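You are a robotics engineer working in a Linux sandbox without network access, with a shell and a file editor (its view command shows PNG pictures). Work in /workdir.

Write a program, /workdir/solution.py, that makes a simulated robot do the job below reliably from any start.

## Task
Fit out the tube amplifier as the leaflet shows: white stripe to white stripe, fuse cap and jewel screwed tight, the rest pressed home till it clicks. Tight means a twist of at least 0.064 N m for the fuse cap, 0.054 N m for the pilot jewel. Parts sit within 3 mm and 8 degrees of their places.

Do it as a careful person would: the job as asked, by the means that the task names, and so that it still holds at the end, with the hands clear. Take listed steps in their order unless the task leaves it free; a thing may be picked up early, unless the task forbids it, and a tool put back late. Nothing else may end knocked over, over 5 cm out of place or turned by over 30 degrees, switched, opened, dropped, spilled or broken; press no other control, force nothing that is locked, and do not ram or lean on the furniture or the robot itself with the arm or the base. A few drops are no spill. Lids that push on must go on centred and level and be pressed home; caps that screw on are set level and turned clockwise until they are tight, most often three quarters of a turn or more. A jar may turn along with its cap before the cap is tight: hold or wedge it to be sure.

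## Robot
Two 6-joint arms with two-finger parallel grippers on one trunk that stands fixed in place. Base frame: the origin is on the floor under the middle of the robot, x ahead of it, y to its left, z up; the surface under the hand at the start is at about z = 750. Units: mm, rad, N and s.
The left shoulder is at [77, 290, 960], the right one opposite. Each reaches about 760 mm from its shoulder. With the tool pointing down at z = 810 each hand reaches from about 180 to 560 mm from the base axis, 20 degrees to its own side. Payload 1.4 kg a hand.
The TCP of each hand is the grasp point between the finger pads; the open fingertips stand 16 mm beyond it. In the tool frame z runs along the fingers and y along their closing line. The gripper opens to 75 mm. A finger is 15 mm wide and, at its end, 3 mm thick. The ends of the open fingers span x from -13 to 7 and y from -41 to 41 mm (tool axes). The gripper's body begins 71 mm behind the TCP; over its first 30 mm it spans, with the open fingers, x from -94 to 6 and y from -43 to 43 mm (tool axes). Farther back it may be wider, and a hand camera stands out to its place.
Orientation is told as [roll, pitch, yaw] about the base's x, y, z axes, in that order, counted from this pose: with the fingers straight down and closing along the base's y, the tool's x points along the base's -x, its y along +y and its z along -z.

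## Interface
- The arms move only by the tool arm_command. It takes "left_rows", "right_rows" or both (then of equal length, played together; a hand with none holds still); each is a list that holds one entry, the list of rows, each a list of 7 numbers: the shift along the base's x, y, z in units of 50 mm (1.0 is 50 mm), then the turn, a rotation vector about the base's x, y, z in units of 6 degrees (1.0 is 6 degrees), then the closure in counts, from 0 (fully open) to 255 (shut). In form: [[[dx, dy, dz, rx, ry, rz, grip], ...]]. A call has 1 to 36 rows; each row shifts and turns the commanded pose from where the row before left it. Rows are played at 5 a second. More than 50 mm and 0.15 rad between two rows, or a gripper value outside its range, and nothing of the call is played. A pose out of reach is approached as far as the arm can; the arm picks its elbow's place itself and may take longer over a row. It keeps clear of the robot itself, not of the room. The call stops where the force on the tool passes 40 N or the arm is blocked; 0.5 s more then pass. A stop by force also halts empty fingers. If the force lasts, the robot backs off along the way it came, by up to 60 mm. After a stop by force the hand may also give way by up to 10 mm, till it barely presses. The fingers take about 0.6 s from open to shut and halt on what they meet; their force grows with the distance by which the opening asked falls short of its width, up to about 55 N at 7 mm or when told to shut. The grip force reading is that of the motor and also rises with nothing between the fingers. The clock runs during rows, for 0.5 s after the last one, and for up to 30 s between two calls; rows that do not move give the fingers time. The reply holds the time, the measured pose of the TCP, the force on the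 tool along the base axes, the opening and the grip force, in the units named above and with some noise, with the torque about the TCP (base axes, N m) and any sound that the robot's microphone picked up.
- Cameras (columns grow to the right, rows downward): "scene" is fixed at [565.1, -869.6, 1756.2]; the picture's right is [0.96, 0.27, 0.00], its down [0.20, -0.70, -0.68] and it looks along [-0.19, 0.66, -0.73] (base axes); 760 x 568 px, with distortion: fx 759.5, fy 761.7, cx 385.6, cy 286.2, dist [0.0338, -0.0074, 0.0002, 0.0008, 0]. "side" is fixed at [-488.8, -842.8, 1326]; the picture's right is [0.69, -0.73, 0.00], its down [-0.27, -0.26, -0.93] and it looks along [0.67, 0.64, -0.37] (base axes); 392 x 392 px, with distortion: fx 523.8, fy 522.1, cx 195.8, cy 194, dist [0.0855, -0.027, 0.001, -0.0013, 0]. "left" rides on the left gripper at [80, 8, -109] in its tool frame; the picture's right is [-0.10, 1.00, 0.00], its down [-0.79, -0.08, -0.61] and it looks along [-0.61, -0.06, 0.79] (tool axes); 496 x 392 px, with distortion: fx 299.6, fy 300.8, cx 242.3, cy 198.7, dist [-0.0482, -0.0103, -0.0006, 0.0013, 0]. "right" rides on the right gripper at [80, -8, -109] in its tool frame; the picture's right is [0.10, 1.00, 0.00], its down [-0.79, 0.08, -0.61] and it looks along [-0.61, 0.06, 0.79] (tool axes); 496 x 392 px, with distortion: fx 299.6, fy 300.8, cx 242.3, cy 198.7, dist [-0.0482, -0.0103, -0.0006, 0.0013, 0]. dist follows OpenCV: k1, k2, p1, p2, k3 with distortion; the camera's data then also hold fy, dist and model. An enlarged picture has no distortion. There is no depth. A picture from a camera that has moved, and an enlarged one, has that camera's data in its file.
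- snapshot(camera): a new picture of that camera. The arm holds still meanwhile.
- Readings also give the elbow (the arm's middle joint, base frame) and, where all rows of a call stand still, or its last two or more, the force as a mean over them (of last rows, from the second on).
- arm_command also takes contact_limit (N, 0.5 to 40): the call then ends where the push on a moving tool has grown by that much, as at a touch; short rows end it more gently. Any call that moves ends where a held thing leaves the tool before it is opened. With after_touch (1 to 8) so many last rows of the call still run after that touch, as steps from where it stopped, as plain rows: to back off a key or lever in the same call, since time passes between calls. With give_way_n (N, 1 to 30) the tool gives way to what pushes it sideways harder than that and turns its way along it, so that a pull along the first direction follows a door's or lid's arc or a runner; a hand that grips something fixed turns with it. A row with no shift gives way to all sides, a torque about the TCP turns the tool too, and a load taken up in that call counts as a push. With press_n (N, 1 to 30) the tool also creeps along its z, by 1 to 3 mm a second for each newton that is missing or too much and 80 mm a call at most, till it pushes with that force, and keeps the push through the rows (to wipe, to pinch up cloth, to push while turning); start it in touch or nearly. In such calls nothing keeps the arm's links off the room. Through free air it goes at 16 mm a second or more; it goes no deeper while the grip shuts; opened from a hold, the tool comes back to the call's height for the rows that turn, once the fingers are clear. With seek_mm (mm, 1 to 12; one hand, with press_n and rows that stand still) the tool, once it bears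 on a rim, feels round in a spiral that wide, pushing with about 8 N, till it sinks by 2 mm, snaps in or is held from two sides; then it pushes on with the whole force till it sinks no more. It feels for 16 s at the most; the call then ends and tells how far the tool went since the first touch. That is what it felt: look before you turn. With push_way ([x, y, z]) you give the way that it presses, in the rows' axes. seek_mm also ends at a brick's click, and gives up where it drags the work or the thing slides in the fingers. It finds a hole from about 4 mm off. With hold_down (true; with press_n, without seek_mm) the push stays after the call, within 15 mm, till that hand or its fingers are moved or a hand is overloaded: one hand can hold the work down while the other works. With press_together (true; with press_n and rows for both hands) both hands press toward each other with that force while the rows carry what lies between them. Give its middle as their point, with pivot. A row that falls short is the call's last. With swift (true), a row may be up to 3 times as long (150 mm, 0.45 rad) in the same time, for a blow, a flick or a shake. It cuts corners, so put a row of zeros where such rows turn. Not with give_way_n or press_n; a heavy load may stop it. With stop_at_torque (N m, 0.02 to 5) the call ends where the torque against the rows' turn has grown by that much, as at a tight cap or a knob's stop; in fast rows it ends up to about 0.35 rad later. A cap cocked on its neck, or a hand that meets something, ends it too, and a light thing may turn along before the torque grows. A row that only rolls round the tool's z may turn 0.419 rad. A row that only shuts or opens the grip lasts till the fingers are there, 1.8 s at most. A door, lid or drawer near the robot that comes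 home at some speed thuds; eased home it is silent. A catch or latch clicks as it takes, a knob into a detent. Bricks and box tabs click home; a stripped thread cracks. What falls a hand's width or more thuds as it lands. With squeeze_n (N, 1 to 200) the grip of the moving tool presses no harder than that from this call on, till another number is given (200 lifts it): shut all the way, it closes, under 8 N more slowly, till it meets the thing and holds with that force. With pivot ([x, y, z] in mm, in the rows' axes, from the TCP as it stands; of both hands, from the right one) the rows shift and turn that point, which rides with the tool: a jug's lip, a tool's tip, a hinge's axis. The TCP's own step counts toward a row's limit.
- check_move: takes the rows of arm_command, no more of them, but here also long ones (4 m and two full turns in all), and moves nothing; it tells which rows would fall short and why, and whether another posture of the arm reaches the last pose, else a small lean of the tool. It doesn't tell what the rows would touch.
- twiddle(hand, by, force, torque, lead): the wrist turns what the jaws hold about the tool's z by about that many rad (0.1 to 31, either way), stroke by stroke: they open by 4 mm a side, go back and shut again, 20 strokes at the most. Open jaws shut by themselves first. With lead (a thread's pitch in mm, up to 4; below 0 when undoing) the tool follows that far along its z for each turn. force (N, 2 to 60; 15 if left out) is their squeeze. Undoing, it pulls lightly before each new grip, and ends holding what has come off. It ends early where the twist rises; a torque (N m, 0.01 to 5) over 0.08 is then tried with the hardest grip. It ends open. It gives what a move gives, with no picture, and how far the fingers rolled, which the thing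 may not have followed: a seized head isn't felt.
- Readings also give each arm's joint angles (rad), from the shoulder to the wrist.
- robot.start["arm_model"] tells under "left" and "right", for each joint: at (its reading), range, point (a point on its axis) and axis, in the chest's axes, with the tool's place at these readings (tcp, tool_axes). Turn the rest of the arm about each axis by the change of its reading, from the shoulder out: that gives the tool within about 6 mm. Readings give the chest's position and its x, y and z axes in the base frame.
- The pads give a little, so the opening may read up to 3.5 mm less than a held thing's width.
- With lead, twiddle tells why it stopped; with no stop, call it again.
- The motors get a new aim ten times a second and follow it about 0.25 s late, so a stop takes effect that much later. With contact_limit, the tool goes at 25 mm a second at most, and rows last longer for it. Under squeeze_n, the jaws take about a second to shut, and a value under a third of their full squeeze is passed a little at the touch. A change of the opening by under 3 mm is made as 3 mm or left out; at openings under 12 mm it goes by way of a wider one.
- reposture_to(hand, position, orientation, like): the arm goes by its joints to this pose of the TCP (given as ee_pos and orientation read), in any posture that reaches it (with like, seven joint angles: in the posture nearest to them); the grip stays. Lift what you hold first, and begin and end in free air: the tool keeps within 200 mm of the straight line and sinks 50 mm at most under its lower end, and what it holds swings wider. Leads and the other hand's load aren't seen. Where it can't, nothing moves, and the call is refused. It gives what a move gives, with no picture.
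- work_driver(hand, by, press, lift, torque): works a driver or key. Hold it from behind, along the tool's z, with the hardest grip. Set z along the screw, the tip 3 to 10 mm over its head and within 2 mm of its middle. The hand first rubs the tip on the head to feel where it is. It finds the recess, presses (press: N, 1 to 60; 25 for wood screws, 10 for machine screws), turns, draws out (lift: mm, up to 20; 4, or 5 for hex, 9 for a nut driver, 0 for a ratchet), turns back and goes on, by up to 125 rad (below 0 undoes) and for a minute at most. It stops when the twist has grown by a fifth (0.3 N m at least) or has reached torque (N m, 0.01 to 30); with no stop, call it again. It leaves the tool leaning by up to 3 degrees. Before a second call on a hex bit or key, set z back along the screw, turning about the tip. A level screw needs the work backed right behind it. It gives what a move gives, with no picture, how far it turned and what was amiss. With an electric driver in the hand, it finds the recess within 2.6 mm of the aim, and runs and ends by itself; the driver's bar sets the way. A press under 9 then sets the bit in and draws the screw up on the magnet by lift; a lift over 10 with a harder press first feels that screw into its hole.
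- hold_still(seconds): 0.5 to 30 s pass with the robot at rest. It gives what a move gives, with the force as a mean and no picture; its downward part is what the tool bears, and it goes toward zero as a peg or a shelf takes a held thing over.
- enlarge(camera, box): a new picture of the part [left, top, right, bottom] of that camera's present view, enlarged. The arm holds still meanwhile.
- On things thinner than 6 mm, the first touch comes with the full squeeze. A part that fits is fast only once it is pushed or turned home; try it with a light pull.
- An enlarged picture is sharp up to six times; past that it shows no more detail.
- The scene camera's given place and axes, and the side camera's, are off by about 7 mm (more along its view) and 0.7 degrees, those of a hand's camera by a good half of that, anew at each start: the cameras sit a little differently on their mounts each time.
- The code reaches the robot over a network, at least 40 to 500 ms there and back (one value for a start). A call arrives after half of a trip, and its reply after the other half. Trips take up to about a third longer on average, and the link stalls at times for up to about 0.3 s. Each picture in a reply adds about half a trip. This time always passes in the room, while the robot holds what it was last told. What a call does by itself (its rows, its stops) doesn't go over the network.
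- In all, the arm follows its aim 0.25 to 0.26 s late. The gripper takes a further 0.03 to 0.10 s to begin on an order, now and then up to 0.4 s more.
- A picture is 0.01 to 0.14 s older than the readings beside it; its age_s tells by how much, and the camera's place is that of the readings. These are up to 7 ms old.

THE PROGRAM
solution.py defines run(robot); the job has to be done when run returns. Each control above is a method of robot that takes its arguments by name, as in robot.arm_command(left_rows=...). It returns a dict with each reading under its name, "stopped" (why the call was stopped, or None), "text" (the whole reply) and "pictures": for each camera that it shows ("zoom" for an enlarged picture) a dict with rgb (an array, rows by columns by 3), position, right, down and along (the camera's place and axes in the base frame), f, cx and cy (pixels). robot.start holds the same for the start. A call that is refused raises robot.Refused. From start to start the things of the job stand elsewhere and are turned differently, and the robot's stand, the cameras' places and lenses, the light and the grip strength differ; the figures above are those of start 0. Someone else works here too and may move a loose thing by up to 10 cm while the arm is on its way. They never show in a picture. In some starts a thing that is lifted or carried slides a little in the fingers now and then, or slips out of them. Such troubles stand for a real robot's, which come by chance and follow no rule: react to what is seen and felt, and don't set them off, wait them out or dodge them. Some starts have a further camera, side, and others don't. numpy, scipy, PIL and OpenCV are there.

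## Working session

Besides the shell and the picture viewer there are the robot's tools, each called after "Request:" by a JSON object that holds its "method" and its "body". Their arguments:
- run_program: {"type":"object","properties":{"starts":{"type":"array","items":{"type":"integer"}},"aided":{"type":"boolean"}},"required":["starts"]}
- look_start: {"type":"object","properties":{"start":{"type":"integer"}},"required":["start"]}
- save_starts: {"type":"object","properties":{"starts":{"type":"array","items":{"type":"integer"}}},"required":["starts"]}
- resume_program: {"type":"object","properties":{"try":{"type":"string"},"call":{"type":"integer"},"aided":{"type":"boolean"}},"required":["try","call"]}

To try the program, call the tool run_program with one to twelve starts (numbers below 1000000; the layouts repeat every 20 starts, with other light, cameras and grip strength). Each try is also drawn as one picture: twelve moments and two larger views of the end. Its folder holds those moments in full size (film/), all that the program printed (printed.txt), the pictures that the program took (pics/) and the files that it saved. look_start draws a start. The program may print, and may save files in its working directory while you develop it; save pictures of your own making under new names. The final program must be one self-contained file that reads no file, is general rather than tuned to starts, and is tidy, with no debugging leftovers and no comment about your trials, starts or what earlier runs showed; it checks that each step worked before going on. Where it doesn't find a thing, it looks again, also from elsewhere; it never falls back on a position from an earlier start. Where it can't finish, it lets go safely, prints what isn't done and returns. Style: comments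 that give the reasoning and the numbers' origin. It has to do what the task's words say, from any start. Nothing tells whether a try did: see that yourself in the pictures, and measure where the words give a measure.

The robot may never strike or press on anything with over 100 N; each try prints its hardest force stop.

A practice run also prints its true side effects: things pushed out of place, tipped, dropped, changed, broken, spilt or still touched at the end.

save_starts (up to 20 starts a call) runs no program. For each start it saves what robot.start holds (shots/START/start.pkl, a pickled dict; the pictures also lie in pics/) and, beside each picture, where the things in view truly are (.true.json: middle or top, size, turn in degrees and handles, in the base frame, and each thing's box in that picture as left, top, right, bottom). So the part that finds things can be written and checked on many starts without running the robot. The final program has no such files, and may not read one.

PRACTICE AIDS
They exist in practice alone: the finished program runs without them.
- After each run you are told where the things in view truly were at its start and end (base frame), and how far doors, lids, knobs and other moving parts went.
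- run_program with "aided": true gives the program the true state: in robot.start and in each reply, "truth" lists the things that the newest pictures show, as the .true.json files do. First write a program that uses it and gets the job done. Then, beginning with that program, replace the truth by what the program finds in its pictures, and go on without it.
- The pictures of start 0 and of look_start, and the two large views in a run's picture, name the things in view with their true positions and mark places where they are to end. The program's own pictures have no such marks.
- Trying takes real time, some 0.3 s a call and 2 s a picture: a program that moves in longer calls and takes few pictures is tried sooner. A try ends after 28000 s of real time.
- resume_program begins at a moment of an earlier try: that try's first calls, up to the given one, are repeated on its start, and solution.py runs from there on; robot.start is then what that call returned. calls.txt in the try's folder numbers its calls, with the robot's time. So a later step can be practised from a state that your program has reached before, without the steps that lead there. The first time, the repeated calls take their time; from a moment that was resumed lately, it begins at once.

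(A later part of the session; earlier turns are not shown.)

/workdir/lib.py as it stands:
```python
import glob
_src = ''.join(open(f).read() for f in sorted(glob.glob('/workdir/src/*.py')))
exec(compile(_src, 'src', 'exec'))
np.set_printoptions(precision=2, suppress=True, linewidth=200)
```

```bash
cd /workdir && cat src/6* src/7*
```

```text
# ---------------------------------------------------------------------------------------------
# One hand with its camera
# ---------------------------------------------------------------------------------------------
class Hand:
    def __init__(self, robot, bench, side):
        self.robot, self.bench, self.side = robot, bench, side
        self.reply = robot.start
        self.linkage = Linkage(robot.start, side, bench.base)
        self.error = PoseError(self.linkage)
        self.last_look = None                    # (joint angles, what the learnt error missed there)
        self.blind = 0                           # looks in a row that failed
        self.aim = self.read                     # the commanded pose, which the arm trails
        self.trail = np.zeros(6)                 # by how much it does so in free air, on average
        self.closure = 0
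        self.clicked = False
        self.held = None                         # a Thing whose pose is in the tool frame
        camera = Picture(robot.start["pictures"][side]).told
        self.mount = inv(self.read) @ bench.base @ camera

    # --- readings ---
    def reading(self, name):
        return np.array(self.reply[f"{self.side}_{name}"], float)

    @property
    def angles(self):
        return self.reading("joint angles")[self.linkage.joints]

    @property
    def read(self):
        axes = Rotation.from_euler("xyz", self.reading("orientation")).as_matrix() @ FINGERS_DOWN
        return self.bench.base @ pose(self.reading("ee_pos"), axes)

    def offset(self, angles):
        """The step from read to true pose. Near the last look, that look counts in full."""
        step = self.error.predict(angles)[0]
        if self.last_look:
            step = step + self.last_look[1] * np.exp(-0.5 * (norm(angles - self.last_look[0]) / 0.3) ** 2)
        return step

    @property
    def tool(self):
        """The best estimate of the tool's true pose."""
        return moved(self.read, self.offset(self.angles))

    @property
    def camera(self):
        return self.tool @ self.mount

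    @property
    def part(self):
        """The best estimate of the held part's true pose."""
        return self.tool @ self.held.pose

    def aim_for(self, goal):
        """What the tool's pose will read when it truly is at the goal."""
        angles = self.linkage.solve(moved(goal, -self.offset(self.angles)), self.angles)[0]
        return moved(goal, -self.offset(angles))

    def command_for(self, goal, force=0.0):
        """The command under which the tool stands at the goal and pushes down with a force."""
        return moved(self.linkage.pushing(self.aim_for(goal), force, self.angles), self.trail)

    def room(self, goal, force=0.0):
        """How far (rad) the tightest joint stays from its limit at a goal."""
        aim = self.aim_for(goal)
        return self.linkage.solve(self.linkage.pushing(aim, force) if force else aim)[1]

    # --- moving ---
    def steer(self, aims, speed=150.0, rest=1, **options):
        """Leads the command through poses at a speed (mm/s; a turn counts with a 300 mm lever).
        It gives why it was stopped, or None."""
        rows = []
        for aim in aims:
            step = change(self.aim, aim)
            count = int(max(1, np.ceil(max(norm(step[:3]), 300 * norm(step[3:])) / (0.2 * speed))))
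            shift, spin = np.reshape(step, (2, 3)) @ self.bench.base[:3, :3] / count
            rows += [[*(shift / 50).tolist(), *(spin / np.radians(6)).tolist(), self.closure]] * count
            self.aim = aim
        rows += [[0.0] * 6 + [self.closure]] * rest
        for first in range(0, len(rows), 36):
            self.reply = self.robot.arm_command(**{f"{self.side}_rows": [rows[first:first + 36]]}, **options)
            self.clicked |= any(sound in str(self.reply.get("heard")) for sound in ("snap", "click"))
            stop = self.reply["stopped"] or ("out of reach" if "out of reach" in self.reply["text"] else None)
            if stop:
                self.aim = self.read
                return stop
        return None

    def glide(self, aims, speed=150.0):
        """Steers where nothing should be in the way."""
        stop = self.steer(aims, speed)
        if stop:
            raise Trouble(f"the {self.side} arm was stopped on its way ({stop})")

    def set_opening(self, width, **options):
        self.closure = int(np.clip(round(255 * (1 - width / 75)), 0, 255))
        self.steer([], rest=2, **options)

    def go(self, goal, within=5.0, speed=150.0, tries=4):
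        """Moves the tool to a pose. Friction leaves the arm short of each command by a few mm,
        so what is left over is commanded again."""
        for _ in range(tries):
            step = change(self.read, self.aim_for(goal))
            if max(norm(step[:3]), 80 * norm(step[3:])) < within:
                return
            self.glide([moved(self.aim, step)], speed)
            self.trail += 0.4 * (change(self.read, self.aim) - self.trail)

    def route(self, start, goal, points):
        """Poses that lead from above the start to above the goal in an arch, with the points
        (tool frame) 15 mm clear of all things."""
        step = change(start, goal)
        shares = np.linspace(0, 1, 2 + int(norm(step[:2]) / 15 + norm(step[3:]) / 0.15))
        poses = [moved(start, share * step) for share in shares]
        lifts = np.array([max(0, self.bench.lift(carry(each, points), 15)) for each in poses])
        lifts = maximum_filter1d(lifts, 3)       # also between the poses
        corners = [0]
        while corners[-1] < len(poses) - 1:      # a string pulled taut over the heights
            here = corners[-1]
            slopes = (lifts[here + 1:] - lifts[here]) / (shares[here + 1:] - shares[here])
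            corners.append(len(poses) - 1 - np.argmax(slopes[::-1] > slopes.max() - 1e-6))
        return [raised(poses[k], lifts[k]) for k in corners]

    def travel(self, goal):
        """Goes to a pose, or as low over it as is clear, over the things on the bench. A held
        part may slide down on the way, so it is carried higher as far as the reach allows."""
        if abs(heading(self.tool) - heading(goal)) > 160:        # the wrist can't turn the back way round
            self.travel(pose(self.tool[:3, 3], attitude(10, 0)))
        for slide in (20, 10, 0):
            load = [surface(self.held, slide)] if self.held else []
            way = self.route(self.tool, goal, np.vstack([gripper(self.reading("opening"))] + load))
            if all(self.room(each) > 0.1 for each in way):
                break
        self.go(way[0], 6, speed=80, tries=2)
        self.glide([raised(self.aim_for(each), 3) for each in way[1:]], 180)     # the arm sags by 3 mm

    # --- seeing ---
    def picture(self, about=None, width=100.0):
        """The camera's whole view, or an enlargement of so many mm about a point (tool frame)."""
        if about is None:
            picture = Picture(self.robot.snapshot(camera=self.side)["pictures"][self.side])
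        else:
            whole = Picture(self.robot.start["pictures"][self.side])
            spot = carry(inv(self.mount), about)
            half = np.minimum(whole.size / whole.size[0] * whole.focal[0] * width / 2 / spot[2], whole.size / 2 - 1)
            middle = np.clip(whole.project(spot), half, whole.size - 1 - half)
            box = np.rint(np.r_[middle - half, middle + half]).astype(int).tolist()
            picture = Picture(self.robot.enlarge(camera=self.side, box=box)["pictures"]["zoom"])
        body = [(x, y, -58) for x in (6, -94) for y in (-70, 70)]
        for corners in fingers(np.vstack([FINGER_FAR, FINGER_NEAR, FINGER_ROOT]), self.reading("opening")) + [body]:
            picture.cover(carry(inv(self.mount), corners))
        return picture

    def look(self, about=None, width=100.0):
        """Takes pictures, finds the tool's true pose from the bench's edges in them, and gives them."""
        self.steer([])                           # the arm creeps for a moment after a move
        pictures = [self.picture()]
        if about is not None:
            pictures.append(self.picture(carry(inv(self.tool), about), width))
        guess, covariance = self.tool, 2 * self.error.predict(self.angles)[1]
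        in_front = [Thing(self.held.shape, guess @ self.held.pose)] if self.held else []
        found, camera = place_camera(pictures, guess @ self.mount, guess[:3, 3], covariance,
                                     lambda eye: self.bench.edges(eye, in_front))
        # Clutter alone confirms up to half of the edges; so poor a fit may only bear out the guess.
        good = found.count > 100 and found.share > (0.4 if norm(found.step[:3]) < 3 else 0.58)
        self.blind = 0 if good else self.blind + 1
        if self.blind >= 3:
            raise Trouble(f"the {self.side} camera does not find the chassis")
        if good:
            step = change(self.read, camera @ inv(self.mount))
            self.error.add(self.angles, step, inv(found.information / 4 + inv(4 * covariance)))
            self.last_look = self.angles, step - self.error.predict(self.angles)[0]
        return pictures

    def calibrate(self):
        """Finds how the camera sits on the gripper from the fingers' outline. The mount is told
        only to about 4 mm and 0.4 degrees; several openings tell depth from sideways shift."""
        edges = joined([line(FINGER_FAR, 2), line(FINGER_NEAR, 2)])
        shots = []
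        for width in (18, 45, 75):
            self.set_opening(width)
            points = np.vstack(fingers(edges[0], self.reading("opening")))
            ways = np.vstack(fingers(edges[1], 0))
            for picture in (self.picture(), self.picture((0, 0, 0), width + 50)):
                picture.covered[:] = 0
                shots.append((picture, points - self.mount[:3, 3], ways))
        found = fit(lambda placing: [in_view([picture], placing, points, ways)[0] for picture, points, ways in shots],
                    inv(self.mount) @ pose(self.mount[:3, 3]), spread(4, 0.35))
        if found.share < 0.5:
            raise Trouble(f"the {self.side} camera does not show its fingers clearly")
        self.mount = pose(self.mount[:3, 3]) @ inv(moved(np.eye(4), found.step)) @ pose(-self.mount[:3, 3]) @ self.mount


# ---------------------------------------------------------------------------------------------
# Finding the chassis and the parts
# ---------------------------------------------------------------------------------------------
BOARD_TOP = 760.0                                # base frame: a 10 mm board on the table at 750
SIGHT = 280.0                                    # farther to a camera's side, parts hide each other


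def placings_at(spots, angles=0.0):
    """Upright poses at these spots, turned by these angles."""
    placings = np.tile(np.eye(4), (len(spots), 1, 1))
    placings[:, :3, :3], placings[:, :3, 3] = turn(np.outer(angles, UP)), spots
    return placings


def best_apart(spots, costs, distance, count):
    """The indices of the cheapest spots that lie a distance apart."""
    costs, chosen = np.array(costs), []
    while len(chosen) < count and np.isfinite(costs.min()):
        chosen.append(costs.argmin())
        costs[norm(spots - spots[chosen[-1]], axis=1) < distance] = np.inf
    return chosen


def find_chassis(picture):
    """The chassis' pose in the base frame, or None. Its edges are tried at all places within
    the arms' reach, lying more or less across; the best few are then fitted."""
    bench, eye = Bench(np.eye(4)), picture.told[:3, 3]
    x, y, yaw = np.mgrid[200:620:12, -300:301:12, -0.7:0.71:0.05].reshape(3, -1)
    placings = placings_at(np.c_[x, y, 0 * x + BOARD_TOP], yaw)
    points, ways = bench.edges(eye - placings[:, :3, 3].mean(0))
    thin = slice(None, None, len(points) // 150)
    costs = np.concatenate([mismatch(picture, inv(picture.told) @ some, points[thin], ways[thin], 12)
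                            for some in np.array_split(placings, 100)])
    share, seen = 0, None
    for placing in placings[best_apart(np.c_[x, y, 400 * yaw], costs, 30, 4)]:
        found = fit(lambda guess: in_view([picture], guess, *bench.edges(inv(guess)[:3, 3])),
                    inv(picture.told) @ placing, spread(10, 3))
        if found.share > share:
            share, seen = found.share, placing @ moved(np.eye(4), found.step)
    if share < 0.58:                             # clutter alone confirms up to half of the edges
        return None
    # The table is level: what the chassis seems to lean is the camera's error.
    level = turn(change(np.eye(4), seen)[5] * UP)
    return pose(eye + level @ seen[:3, :3].T @ (seen[:3, 3] - eye), level)


def tints(picture, camera, spots):
    """The picture's lightness and redness, counted from those of the board at these spots."""
    logs = np.log(cv2.GaussianBlur(picture.rgb, (0, 0), 0.8) + 5)
    layer = np.dstack([logs.mean(2), logs[..., 0] - logs[..., 2]])
    pixels = picture.project(carry(inv(camera), spots))
    return layer - np.median(picture.at(layer, pixels[picture.clear(pixels)]), axis=0)


def likeness(picture, camera, tint, kind, spots, others):
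    """How much the picture looks like a part of this kind, by edges and by colour, at each of
    some spots close together: 0 to 1, or NaN where a good deal of it would be out of sight."""
    middle, eye = spots.mean(0), camera[:3, 3]
    unseen = np.full(len(spots), np.nan)
    if norm(middle[:2] - eye[:2]) > SIGHT:
        return unseen
    thing = Thing(kind.from_afar, pose(middle))
    points, ways = outline(thing, eye)
    shown = ~hidden(points, eye, [thing])
    points, ways = points[shown][::3] - middle, ways[shown][::3]
    in_sight = picture.clear(picture.project(carry(inv(camera), spots[:, None] + points)))
    in_sight &= ~hidden(points + middle, eye, others, BLOCKS)
    like = 1 - mismatch(picture, inv(camera) @ placings_at(spots), points, ways, 4)
    for radius, height, *paint in kind.paint:
        ring = circle(radius, height)[0]
        ring = ring[~hidden(ring + middle, eye, [thing, *others], BLOCKS)]
        if len(ring) < 4:                        # from right above, a band doesn't show
            return unseen
        pixels = picture.project(carry(inv(camera), spots[:, None] + ring))
        # Shade changes the lightness more than the redness; print and glints spoil some points.
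        misses = norm((picture.at(tint, pixels) - paint) / (1.0, 0.6), axis=2)
        like *= np.exp(-np.percentile(misses, 40, axis=1) ** 2 / 0.5)
    return np.where(in_sight.mean(1) > 0.7, like, np.nan)


def tiles_around(anywhere):
    """Spots 2.5 mm apart where a part could stand, in squares of 30 mm: on the board beside
    the chassis, or anywhere on board, deck and table up to 10 cm from the parts' end of it."""
    square, margin = np.mgrid[0:30:2.5, 0:30:2.5, 0:1].reshape(3, -1).T, 90 * anywhere
    for x in range(-105 - margin, 105 + margin, 30):
        for y in range(-375 - margin, 375 + margin, 30):
            tile = square + (x, y, TABLE)
            for low, high in BLOCKS:
                tile[((tile > low - 2) & (tile < high + 2))[:, :2].all(1), 2] = high[2]
            tile = tile[tile[:, 2] <= DECK * anywhere]
            if len(tile):
                yield tile


def find_parts(views, wanted, known, misses, anywhere=False):
    """Finds parts of the wanted kinds among the known things; a view is a picture and its
    camera's pose. Each kind is tried at each spot. Then the best match claims its spot, and the
    others are judged anew with that part in the way, and so on."""
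    layers = [tints(*view, np.vstack(list(tiles_around(False)))) for view in views]

    def match(kind, spots, others):
        likes = np.array([likeness(*view, tint, kind, spots, others) for view, tint in zip(views, layers)])
        misled = sum(norm(spots - miss.pose[:3, 3], axis=1) < 6 for miss in misses if miss.kind.name == kind.name)
        # Two views count for more than one. What misled twice is not believed again.
        return np.nansum(likes, axis=0) / (np.isfinite(likes).sum(0) + 0.2) * (misled < 2)

    def free(spots, kind, others):
        return np.all([norm(spots[:, :2] - other.pose[:2, 3], axis=1) > kind.shape.radius + other.shape.radius - 5
                       for other in others], axis=0)

    tiles, candidates, parts = list(tiles_around(anywhere)), [], []
    spots = np.vstack(tiles)
    for kind in dict.fromkeys(wanted):
        likes = np.concatenate([match(kind, tile, []) for tile in tiles]) * free(spots, kind, known)
        candidates += [Thing(kind.from_afar, pose(spots[k]), kind)
                       for k in best_apart(spots, -likes, 15, wanted.count(kind) + 4) if likes[k] > 0.15]
    near = np.mgrid[-1.6:2:0.8, -1.6:2:0.8, 0:1].reshape(3, -1).T
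    while candidates:
        likes = [match(part.kind, part.pose[:3, 3] + near, known + parts).max() for part in candidates]
        best = candidates.pop(int(np.argmax(likes)))
        if max(likes) < 0.33:
            break
        if free(best.pose[None, :3, 3], best.kind, known + parts) and confirm(views, best, known + parts):
            parts.append(best)
        candidates = [part for part in candidates
                      if sum(other.kind is part.kind for other in parts) < wanted.count(part.kind)]
    for part in parts:                           # once more, now that it is known what hides what
        confirm(views, part, [other for other in known + parts if other is not part])
    return [replace(part, shape=part.kind.standing) for part in parts]


def confirm(views, part, others):
    """Fits a part's edges in each view and puts it at the mean place. False if none fits."""
    fits = [place_thing([picture], camera, part, spread((3, 3, 0.1), 0.05), others)
            for picture, camera in views if norm(part.pose[:2, 3] - camera[:2, 3]) < SIGHT]
    fits = [(found.count * found.share ** 4, seen[:2, 3]) for found, seen in fits
            if found.share > 0.55 and found.count > 40]
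    if fits:
        weights, spots = zip(*fits)
        part.pose[:2, 3] = np.average(spots, 0, weights)
    return bool(fits)
```

```bash
cd /workdir && cat src/8*
```

```text
# ---------------------------------------------------------------------------------------------
# Fitting one part
# ---------------------------------------------------------------------------------------------
def grasp(part, tilt, yaw):
    """The tool's pose for a part that stands upright. Its axis crosses the middle of the pads'
    ends, 8 mm beyond the TCP."""
    tool = pose(axes=attitude(tilt, yaw)) @ pose((0, 0, -8))
    lowest = carry(tool, [(6, 0, TIP), (-5, 0, TIP)])[:, 2].min()
    return pose(part.pose[:3, 3] + (part.kind.tips - lowest) * UP) @ tool


def spun(matrix, angle):
    """The pose turned about its own z."""
    return matrix @ pose(axes=turn(angle * UP))


class Fitting:
    """Takes one part from the board and makes it fast on its socket."""
    # Fingers slip at about 1.1 times their squeeze, and a push is stopped at 40 N.
    SQUEEZE = {"click": 45, "thread": 40, "loose": 20}
    PUSHES = (4, 10, 15, 20, 24, 28, 32, 36, 40)
    TWIST = 0.1                # N m beyond the wrist's friction; 0.064 and 0.054 are asked for
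    FRICTION = 0.04            # N m that the wrist reads when it turns freely

    def __init__(self, hand, part, socket):
        self.hand, self.bench, self.part, self.kind = hand, hand.bench, part, part.kind
        self.socket = socket
        self.goal = socket.pose                  # the part's place, as if it stood on the deck
        self.width = 2 * self.kind.shape.radius
        self.over = self.kind.shape.height - self.kind.tips + 12     # this far up, the fingers are clear of it
        self.tilt = self.yaw = None              # the tool's attitude at the part, in degrees
        self.swing = None                        # rad: how a part without a mark is turned on the way
        self.spare = None                        # how much wider than the part the fingers open
        self.ring = None                         # the part's ring, once it is empty

    @property
    def grip(self):
        return grasp(self.part, self.tilt, self.yaw)

    def astride(self, height, yaw, tilt=None):
        """The grasp on the part where it stands in its socket."""
        seated = Thing(self.kind.shape, raised(self.socket.pose, height), self.kind)
        return grasp(seated, self.tilt if tilt is None else tilt, yaw)

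    def place(self, height):
        """The tool's pose that holds the part upright with its foot so high over the goal."""
        return raised(self.goal, height) @ inv(self.hand.held.pose)

    @property
    def foot(self):
        return self.hand.part[2, 3] - self.goal[2, 3]

    @property
    def heading(self):
        return heading(self.hand.tool)

    @property
    def approach(self):
        """The foot's height at which the part meets the first thing on its way down."""
        tops = [thing.pose[2, 3] + thing.shape.height - DECK for thing in self.bench.things
                if thing is not self.socket and norm(thing.pose[:2, 3] - self.socket.pose[:2, 3]) < 5]
        return max(tops + [self.kind.mouth])

    # --- planning ---
    def rate(self, tool, thing, spare, least):
        """What speaks against a pose of the tool at a thing: little room, and a poor view."""
        gaps = self.bench.gaps(carry(tool, gripper(self.width + spare)), [thing])
        if gaps.min() < least:
            return np.inf
        eye = (raised(tool, 15) @ self.hand.mount)[:3, 3]
        others = [other for other in self.bench.things if norm(other.pose[:2, 3] - thing.pose[:2, 3]) > 5]
        unseen = hidden(carry(thing.pose, circle(12, 14)[0]), eye, others, BLOCKS).mean()
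        return 10 * np.exp(-gaps / 3).sum() + 3 * unseen

    def options(self, spare, least, tight):
        """(cost, tilt, yaw at the part, yaw at the socket), cheapest first. A part with a mark
        turns by just what the mark is off. A threaded one may turn freely, but is best carried
        with the tool upright, as it is screwed. In a tight spot, all else is tried too."""
        mark, thread = self.kind.shape.mark, self.kind.fixing == "thread"
        off = np.degrees(change(self.goal, self.part.pose)[5]) if mark else 0
        yaws, options = range(-120, 121, 15), []
        for tilt in (0,) if thread and not tight else (0, 10, 15, 20, 25, 30, 35, 40):
            takes = {yaw: self.rate(grasp(self.part, tilt, yaw), self.part, spare, least) for yaw in yaws}
            leaves = {yaw: self.rate(self.astride(self.kind.seat, yaw - off, tilt), self.socket, 10, least)
                      for yaw in yaws}
            for first in yaws:
                for last in yaws if not mark and (thread or tight) else [first]:
                    # At a tilt of 18 degrees the camera has the best view of a part's foot. A
                    # stripe shows only from the front.
                    cost = takes[first] + leaves[last] + 0.03 * abs(tilt - 18) + 0.003 * (abs(first) + abs(last))
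                    cost += 0.03 * abs(first - last) + (0.05 * max(0, abs(last) - 50) if mark else 0)
                    options.append((cost, tilt, first, last - off))
        return sorted(option for option in options if option[0] < np.inf)

    def plan(self):
        """Chooses the cheapest option that the arm reaches all the way, and gives its cost."""
        hand, kind = self.hand, self.kind

        @cache
        def takes(tilt, yaw):
            return hand.room(grasp(self.part, tilt, yaw)) > 0.1

        @cache
        def leaves(tilt, yaw):
            tool = self.astride(kind.seat, yaw, tilt)
            return (hand.room(tool, self.PUSHES[-1] if kind.fixing == "click" else 0) > 0.05
                    and hand.room(raised(tool, kind.shape.height)) > 0.1)

        for self.spare, least, tight in ((14, 2.5, False), (8, 1.0, True)):
            for cost, self.tilt, self.yaw, last in self.options(self.spare, least, tight):
                if takes(self.tilt, self.yaw) and leaves(self.tilt, last):
                    held = Thing(kind.shape, inv(self.grip) @ self.part.pose)
                    points = np.vstack([gripper(self.width), surface(held)])
                    way = hand.route(self.grip, self.astride(self.approach + 15, last), points)
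                    if all(hand.room(each) > 0.1 for each in way):
                        self.swing = 0 if kind.shape.mark else np.radians(last - self.yaw)
                        return cost + 100 * tight
        return np.inf

    # --- seeing ---
    def look_at(self, matrix):
        """A look with a close-up of the part, as if it had this pose."""
        height = self.kind.shape.height
        return self.hand.look(carry(matrix, 0.4 * height * UP), 0.8 * height + 45)

    def others(self):
        return [thing for thing in self.bench.things if thing is not self.part]

    def see_standing(self, slack, within=10):
        """Measures the part where it stands, within some mm and degrees of where it was, and tells
        whether its mark showed. Flutes tell the turn finely; a pointer then only says which is which."""
        part, flutes = self.part, self.kind.shape.flutes
        pictures = self.look_at(part.pose)
        covariance = spread((slack, slack, 0.15), (0.1, 0.1, 4 * slack if flutes else 0.1))
        found, seen = place_thing(pictures, self.hand.camera, part, covariance, self.others())
        if found.share < 0.4:
            raise Trouble(f"the {self.kind.name} is not where it stood")
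        part.pose = spun(pose((*seen[:2, 3], part.pose[2, 3]), part.pose[:3, :3]), found.step[5] * bool(flutes))
        turned = self.kind.shape.mark and mark_turn(pictures[1], self.hand.camera, part, within, self.others())
        if turned:
            pitch = 2 * np.pi / flutes if flutes else 1e-3
            part.pose = spun(part.pose, pitch * round(turned / pitch))
        return turned is not None

    def see_held(self, resting_at=None):
        """Measures how the part sits in the fingers. One view tells its distance poorly, so a
        slide is taken only if it explains the pictures much better. Where the part rests on
        something, its height is known, and with that its distance."""
        hand = self.hand
        pictures = self.look_at(hand.part)
        if hand.reading("opening") < self.width - 4:
            raise Trouble(f"the {self.kind.name} slipped out of the fingers")
        guess = Thing(self.kind.shape, hand.part)
        near, far = spread(0.6, (0.8, 0.8, 0.1)), spread((2.5, 2.5, 6), (4, 4, 0.1))
        if resting_at is not None:
            guess.pose, near = raised(guess.pose, resting_at - self.foot), spread((1.5, 1.5, 0.25), (1.5, 1.5, 0.1))
        fits = [place_thing(pictures, hand.camera, guess, covariance, self.others(), coarse)
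                for covariance, coarse in ((near, False), (far, True))]
        found, seen = fits[int(fits[1][0].share > fits[0][0].share + 0.18)]
        if found.share > 0.35:
            hand.held.pose = inv(hand.tool) @ seen

    # --- doing ---
    def shut(self, squeeze=None):
        self.hand.set_opening(0, squeeze_n=squeeze or self.SQUEEZE[self.kind.fixing])
        if abs(self.hand.reading("opening") - self.width + 1) > 3:
            raise Trouble(f"the fingers did not close on the {self.kind.name}")

    def hover(self):
        """Goes over the part and sees that it is still there. A mark that doesn't show is sought
        from steeper above and from other sides; if it stands turned, the grasp is planned anew."""
        hand, planned = self.hand, self.part.pose
        hand.set_opening(self.width + self.spare)
        views = [(self.tilt, self.yaw)] + [(15, self.yaw + aside) for aside in (0, 45, 90, -45, -90)]
        for attempt, view in enumerate(views):
            tool = raised(grasp(self.part, *view), self.over)
            if not attempt or hand.room(tool) > 0.15:
                hand.travel(tool)
                if self.see_standing(3, 180) or not self.kind.shape.mark:
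                    break
        else:
            raise Trouble(f"the {self.kind.name}'s mark does not show")
        step = change(planned, self.part.pose)
        if attempt or norm(step[:2]) > 2.5 or abs(step[5]) > np.radians(6):
            if self.plan() == np.inf:
                raise Trouble(f"the {self.kind.name} is out of reach as it stands")
            hand.set_opening(self.width + self.spare)
            hand.travel(raised(self.grip, self.over))
            hand.look()

    def take(self):
        hand, part = self.hand, self.part
        self.hover()
        hand.go(raised(self.grip, self.over), 3)
        self.see_standing(1)
        hand.go(raised(self.grip, self.over - 6), 1.5)
        hand.go(self.grip, 1.5, speed=60)
        self.see_standing(0.5)
        hand.go(self.grip, 1.2, speed=60)
        self.shut()
        self.see_standing(0.7)
        part.pose = spun(part.pose, -self.swing)
        hand.held = Thing(self.kind.shape, inv(hand.tool) @ part.pose)
        self.bench.things.remove(part)
        if self.kind.ring:
            self.ring = Thing(self.kind.ring, part.pose)
            self.bench.things.append(self.ring)
        hand.glide([raised(hand.aim, 25)], 50)

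    def come_down(self, height):
        """Lines the part up just over a height. It sinks in short steps and is corrected on the
        way: a joint that turns back first has to cross 2 to 3 mm of friction and play."""
        hand = self.hand
        for above, look in ((12, True), (9, False), (6.5, False), (4.5, True), (3, False), (1.8, False)):
            if above < 12 and self.foot < height + above + 0.5:
                above = max(self.foot - height - 0.5, 1.0)
            hand.go(self.place(height + above), 0.4, speed=50, tries=1)
            if look:
                self.see_held()

    def enter(self, mouth):
        """Gets the part past a rim at this height. The play is only about 0.4 mm, less than the
        arm can aim to, so the part mostly lands on the rim first."""
        hand = self.hand
        for _ in range(6):
            self.come_down(mouth)
            hand.glide([raised(hand.aim, mouth - 3 - self.foot)], 15)
            if self.feel(mouth):
                return
            self.see_held(resting_at=mouth)
            hand.glide([hand.command_for(self.place(mouth + 14))], 40)
        raise Trouble(f"the {self.kind.name} does not go in")

    def feel(self, mouth):
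        """Draws the part to and fro over the rim, and tells whether it dropped in. Each stroke
        leads from where it is through the next spot of a spiral about its place. The wrist is
        so soft that the part sticks even under a push of 1.5 N: the command has to reach beyond
        the spot, and that reach is adapted so that the part passes the spot by 1.5 mm."""
        hand, reach, bias, way = self.hand, 3.0, np.zeros(3), np.zeros(3)
        for stroke in range(14):
            if self.foot < mouth - 1.5:
                break
            spot = 0.3 * np.sqrt(stroke) * outward(2.4 * stroke)     # the golden angle fills a disc evenly
            miss = (self.goal[:3, 3] + spot - hand.part[:3, 3]) * (1, 1, 0)
            reach = np.clip(reach + 0.7 * (1.5 + miss @ way), 2, 10)
            way, bias = unit(miss), bias + 0.3 * miss
            hand.glide([pose(spot + bias + reach * way) @ hand.command_for(self.place(mouth), 1.5)], 20)
        return self.foot < mouth - 1.5

    def push(self, height, *forces):
        """Leads the push on a part at this height through these forces."""
        return self.hand.steer([self.hand.command_for(self.place(height), force) for force in forces], 50)

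    def press(self):
        """Pushes harder step by step until the part clicks, and eases off again. The links bend
        by about 0.3 mm for each newton; a part that reads farther off is slipping."""
        hand, seat = self.hand, self.kind.seat
        for attempt in range(3):
            if attempt:                          # a harder grip, and a wiggle in case it is jammed
                self.regrip(seat + 1, self.heading, squeeze=200)
                middle = hand.command_for(self.place(seat), 8)
                hand.glide([pose(5 * way) @ middle for way in outward(np.arange(16) * np.pi / 4)], 40)
            for force in self.PUSHES:
                stop = self.push(seat, force)
                astray = norm(hand.part[:2, 3] - self.goal[:2, 3]) > 4 + 0.4 * force or self.foot < seat - 4 - 0.3 * force
                if hand.clicked or stop or astray:
                    break
            self.push(seat, *np.arange(0 if stop else force - 6, 0, -6), 0)
            if hand.clicked:
                return
        raise Trouble(f"the {self.kind.name} did not click")

    def roll(self, height, yaw, force=0, **options):
        """Turns the upright tool about the socket's axis. The readings' error changes with the
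        wrist's angle, so the way is led through a pose every 8 degrees."""
        hand = self.hand
        way = np.linspace((self.heading, force), (yaw, 0), 2 + int(abs(yaw - self.heading) / 8))[1:]
        return hand.steer([hand.command_for(self.astride(height, each), push) for each, push in way], 220, **options)

    def regrip(self, height, yaw, squeeze=None):
        """Lets go of the part in its socket and takes hold of it anew."""
        hand = self.hand
        hand.held = None
        hand.set_opening(self.width + 12)
        if abs(yaw - self.heading) > 10:
            self.roll(height, yaw)
        if norm(hand.angles - hand.last_look[0]) > 0.15:
            hand.look()
        hand.go(self.astride(height, yaw), 1.2)
        self.shut(squeeze)
        hand.held = Thing(self.kind.shape, inv(hand.tool) @ raised(self.goal, height))

    def screw(self):
        """Clockwise strokes until the twist stops one, and the next one too as soon as it starts.
        After a stop the wrist springs back by up to 20 degrees, which loosens the part, so a plain
        turn of twice that comes last. In it the fingers slip, before they can strip the thread,
        and the twist that they keep up is the proof."""
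        hand, height = self.hand, self.kind.seat + 1.5

        def free(yaw):
            tool = self.astride(height, yaw, 0)
            return hand.room(tool) > 0.12 and self.bench.gaps(carry(tool, gripper(self.width + 12))).min() > 2

        stroke = max((list(yaws) for clear, yaws in groupby(range(75, -106, -15), free) if clear), key=len, default=[])
        if len(stroke) < 4:
            raise Trouble(f"there is no room to turn the {self.kind.name}")
        first, last = stroke[0], stroke[-1]
        if self.tilt or not last + 10 < self.heading < first + 20:
            self.let_go()
            self.tilt = 0
            hand.travel(raised(self.astride(height, first), self.over))
            hand.look()
            self.regrip(height, first)
        snug = False
        for _ in range(20):
            stop = self.roll(height, last, 2.5, stop_at_torque=self.TWIST) or ""
            if snug and "torque" in stop and self.heading > first - 30:
                self.roll(height, max(last, self.heading - 40))
                if hand.reading("wrist_torque")[2] > self.TWIST + self.FRICTION:
                    return
            snug = "torque" in stop
            self.regrip(height, first)
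        raise Trouble(f"the {self.kind.name} does not get tight")

    def let_go(self):
        hand = self.hand
        hand.held = None
        hand.set_opening(self.width + 10)
        hand.steer([raised(hand.aim, self.over + 3)], 50)

    def put_back(self):
        """Stands the part where it came from or, failing that, on what is under it."""
        hand, rim = self.hand, self.kind.ring.height if self.ring else 0
        self.socket, self.goal = None, self.part.pose
        try:
            hand.travel(self.place(rim + 15))
            hand.look()
            if self.ring:
                self.enter(rim)
                self.bench.things.remove(self.ring)
            else:
                self.come_down(0)
            self.push(0, 2, 0)
            self.bench.things.append(self.part)
        except Trouble:
            drop = self.bench.lift(surface(Thing(self.kind.shape, hand.part)), 0.5)
            hand.steer([raised(hand.aim, drop - 3)], 40)
        self.let_go()

    def check(self):
        """Looks, if need be twice, whether the part sits where it should."""
        seated = Thing(self.kind.shape, raised(self.goal, self.kind.seat))
        others = self.others()
        self.bench.things.append(seated)
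        for _ in range(2):
            pictures = self.look_at(seated.pose)
            found, _ = place_thing(pictures, self.hand.camera, seated, spread((0.4, 0.4, 3), 0.5), others)
            turned = self.kind.shape.mark and mark_turn(pictures[1], self.hand.camera, seated, 30, others)
            if found.share > 0.3 and norm(found.step[:3]) < 2 and abs(turned or 0) < np.radians(10):
                return
            self.hand.steer([raised(self.hand.aim, 20)])
        raise Trouble(f"the {self.kind.name} does not sit at its place")

    def bring(self):
        """Takes the part and gets it into its socket. If that fails, it is stood back."""
        hand = self.hand
        try:
            self.take()
            hand.travel(self.place(self.approach + 15))
            self.see_held()
            hand.clicked = False
            if self.approach > self.kind.mouth:
                self.come_down(self.approach)
            self.enter(self.kind.mouth)
        except Trouble:
            if hand.held and hand.reading("opening") > self.width - 4:
                self.put_back()
            else:
                self.let_go()
            raise

    def fasten(self):
        """Makes the part fast, and lets go of it whether that works or not."""
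        try:
            if self.kind.fixing == "click":
                self.press()
            elif self.kind.fixing == "thread":
                self.push(self.kind.seat + 2, 4)
                self.screw()
            else:
                self.push(self.kind.seat, 4, 0)
        finally:
            self.let_go()
        self.check()
```

```bash
cd /workdir && cat src/9* exp.py tmp/f.py t.py; ls runs | tail -20
```

```text
# ---------------------------------------------------------------------------------------------
# The whole job
# ---------------------------------------------------------------------------------------------
def locate_chassis(robot):
    """What the cameras agree on. If none shows the chassis, the hands look from 50 mm aside."""
    shots = robot.start["pictures"]
    for aside in (None, (-1, 0), (1, 0), (0, 1), (0, -1)):
        if aside:
            there, back = ([[[way * aside[0], way * aside[1], 0, 0, 0, 0, 0]] * 2] for way in (0.5, -0.5))
            robot.arm_command(left_rows=there, right_rows=there)
            shots = {name: robot.snapshot(camera=name)["pictures"][name] for name in shots}
            robot.arm_command(left_rows=back, right_rows=back)
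        seen = [find_chassis(Picture(shot)) for shot in shots.values()]
        steps = [change(np.eye(4), chassis) for chassis in seen if chassis is not None]
        if steps:
            return moved(np.eye(4), np.median(steps, axis=0))
    raise Trouble("no camera shows the chassis")


class Job:
    # Where the left hand looks from (x, y, z, tilt, yaw): at the chassis, and at its end of the
    # board. The right hand's places are their mirror images. A hand waits at the first viewpoint.
    OVERVIEWS = ((-110, 130, 240, 0, 0), (-80, 150, 210, 5, 0), (-70, 170, 210, 5, -25))
    VIEWPOINTS = ((-65, 275, 195, 3, 0), (10, 280, 180, 10, 0), (-70, 235, 190, 10, 30), (-40, 320, 190, 5, -20))

    def __init__(self, robot, todo):
        self.todo = todo
        self.bench = Bench(locate_chassis(robot))
        self.hands = [Hand(robot, self.bench, side) for side in ("left", "right")]
        self.busy = None                         # the hand that is not at its waiting place

    def send(self, hand, viewpoint):
        x, y, z, tilt, yaw = viewpoint
        side = 1 if hand.side == "left" else -1
        hand.travel(pose((x, side * y, z), attitude(tilt, side * yaw)))

    def use(self, hand):
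        """Only one hand is over the chassis at a time."""
        if self.busy and self.busy is not hand:
            self.send(self.busy, self.VIEWPOINTS[0])
        self.busy = hand

    def look_from(self, viewpoints, askew):
        views = []
        for hand in self.hands:
            self.use(hand)
            hand.set_opening(75)
            for viewpoint in viewpoints:
                self.send(hand, np.add(viewpoint, (0, -askew, 0, 0, askew)))
                views.append((hand.look()[0], hand.camera))
        return views

    def survey(self, askew=0, misses=()):
        """Finds the parts that are still to be fitted. Those that don't stand ready on the board
        were moved or have slipped: they are sought all round, with or without their rings."""
        wanted, views = [kind for kind, _ in self.todo], self.look_from(self.VIEWPOINTS, askew)
        fixed = [thing for thing in self.bench.things if not thing.kind]
        parts = find_parts(views, wanted, fixed, misses)
        for part in parts:
            wanted.remove(part.kind)
        if wanted:
            views += self.look_from(self.OVERVIEWS, askew)
            on_chassis = [thing for thing in fixed if thing.pose[2, 3] > 0]
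            parts += find_parts(views, [kind.bare for kind in wanted], on_chassis + parts, misses, anywhere=True)
        self.bench.things = fixed + parts

    def choose(self, kind, socket):
        """The easiest part of a kind, for the hand on its side or else for the other one."""
        parts = [thing for thing in self.bench.things if thing.kind in (kind, kind.bare)]
        for far in (False, True):
            options = [Fitting(self.hands[int((part.pose[1, 3] < 0) != far)], part, socket) for part in parts]
            costs = [option.plan() for option in options]
            if min(costs, default=np.inf) < np.inf:
                return options[int(np.argmin(costs))]
        raise Trouble(f"no {kind.name} is in sight and within reach")

    def fit_next(self):
        """Fits the leaflet's next part. If it can't be brought, the bench is looked over anew."""
        kind, name = self.todo[0]
        misses = []                              # parts that were seen, but could not be taken
        for askew in (0, 12, -12, 6, -6, None):
            fitting = None
            try:
                fitting = self.choose(kind, SOCKETS[name])
                self.use(fitting.hand)
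                fitting.bring()
                break
            except Trouble as trouble:
                if askew is None:
                    raise
                print(f"Looking again, as {trouble}.")
                if fitting and fitting.part in self.bench.things:
                    misses.append(fitting.part)
                self.survey(askew, misses)
        fitting.fasten()
        self.todo.pop(0)

    def run(self):
        try:
            for hand in self.hands:
                hand.calibrate()
                for viewpoint in self.OVERVIEWS:
                    if not hand.last_look:
                        self.send(hand, viewpoint)
                        hand.look()
            self.survey()
            while self.todo:
                self.fit_next()
        finally:
            self.use(None)


def run(robot):
    todo = list(LEAFLET)
    try:
        Job(robot, todo).run()
    except (Trouble, robot.Refused) as trouble:
        print(f"Stopped, as {trouble}.")
    if todo:
        print("Not done: " + "; ".join(f"{kind.name} ({name})" for kind, name in todo))
    else:
        print("All parts are fitted.")
def main(robot):
    _run(robot)
import sys; sys.path.insert(0,'/workdir')
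from t import *
G=find_parts.__globals__; c0=G['confirm']; OUT=[]; FM=[0,'']
def confirm(views,part,others):
    fr=sys._getframe(1).f_locals; T=[q for q in true_parts() if q.kind is part.kind]
    r=c0(views,part,others); e=min(norm(q.pose[:2,3]-part.pose[:2,3]) for q in T)
    if part not in fr['parts']:
        like=max(fr['likes'])
        if e>3 or not r: OUT.append(f"<{part.kind.name} {part.pose[:3,3].round()} {'TRUE' if e<3 else 'false'} {like:.2f} {r}>")
        elif like<.5: OUT.append(f"{part.kind.name[:5]} {like:.2f}")
    return r
G['confirm']=confirm
for f in sys.argv[2:]:
    OUT.clear(); t=time.time(); P=find_parts(loadviews(f),Bench(np.eye(4)),[k for k,_ in LEAFLET],int(sys.argv[1]))
    miss=[(q.kind.name,q.pose[:2,3]) for q in true_parts() if not any(p.kind is q.kind and norm(p.pose[:2,3]-q.pose[:2,3])<3 for p in P)]
    print(f[5:],len(P),f'{time.time()-t:.0f}s',', '.join(OUT),'MISS' if miss else '',*miss)
from sv import *
import lib, time, sys, pickle, glob
def loadviews(f):
    V = []
    for d, c in pickle.load(open(f, 'rb')):
        p = Picture.__new__(Picture); p.__dict__.update(d); p._distances = None; V.append((p, c))
    return V
if __name__ == '__main__':
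  for f in sys.argv[1:]:
    V = loadviews(f)
    t = time.time(); parts = find_parts(V, Bench(np.eye(4)), [k for k, _ in LEAFLET])
    T = true_parts(); errs = [min([norm(q.pose[:2, 3] - p.pose[:2, 3]) for p in parts if q.kind is p.kind] + [99]) for q in T]
    print(f, len(parts), f'{time.time() - t:.1f}s', 'err', np.array(errs).round(1))
    g = np.mgrid[-100:100:5, -370:370:5, 0:1].reshape(3, -1).T; g = g[abs(g[:, 1]) > 175]
    tt = [tints(p, c, g) for p, c in V]
    sp = np.mgrid[-1:1.1:1, -1:1.1:1, 0:1].reshape(3, -1).T
    print('   ', [(q.kind.name[:5], [round(float(x), 2) for x in [np.max(likeness(p, c, ti, q.kind, q.pose[:3, 3] + sp)) for (p, c), ti in zip(V, tt)] if np.isfinite(x)]) for q in T])
016_start46
016_start47
016_start49
016_start50
017_start46
017_start47
018_start52
018_start53
018_start54
018_start55
018_start56
018_start57
018_start58
018_start59
018_start60
018_start61
018_start62
018_start63
019_start0
019_start3
```

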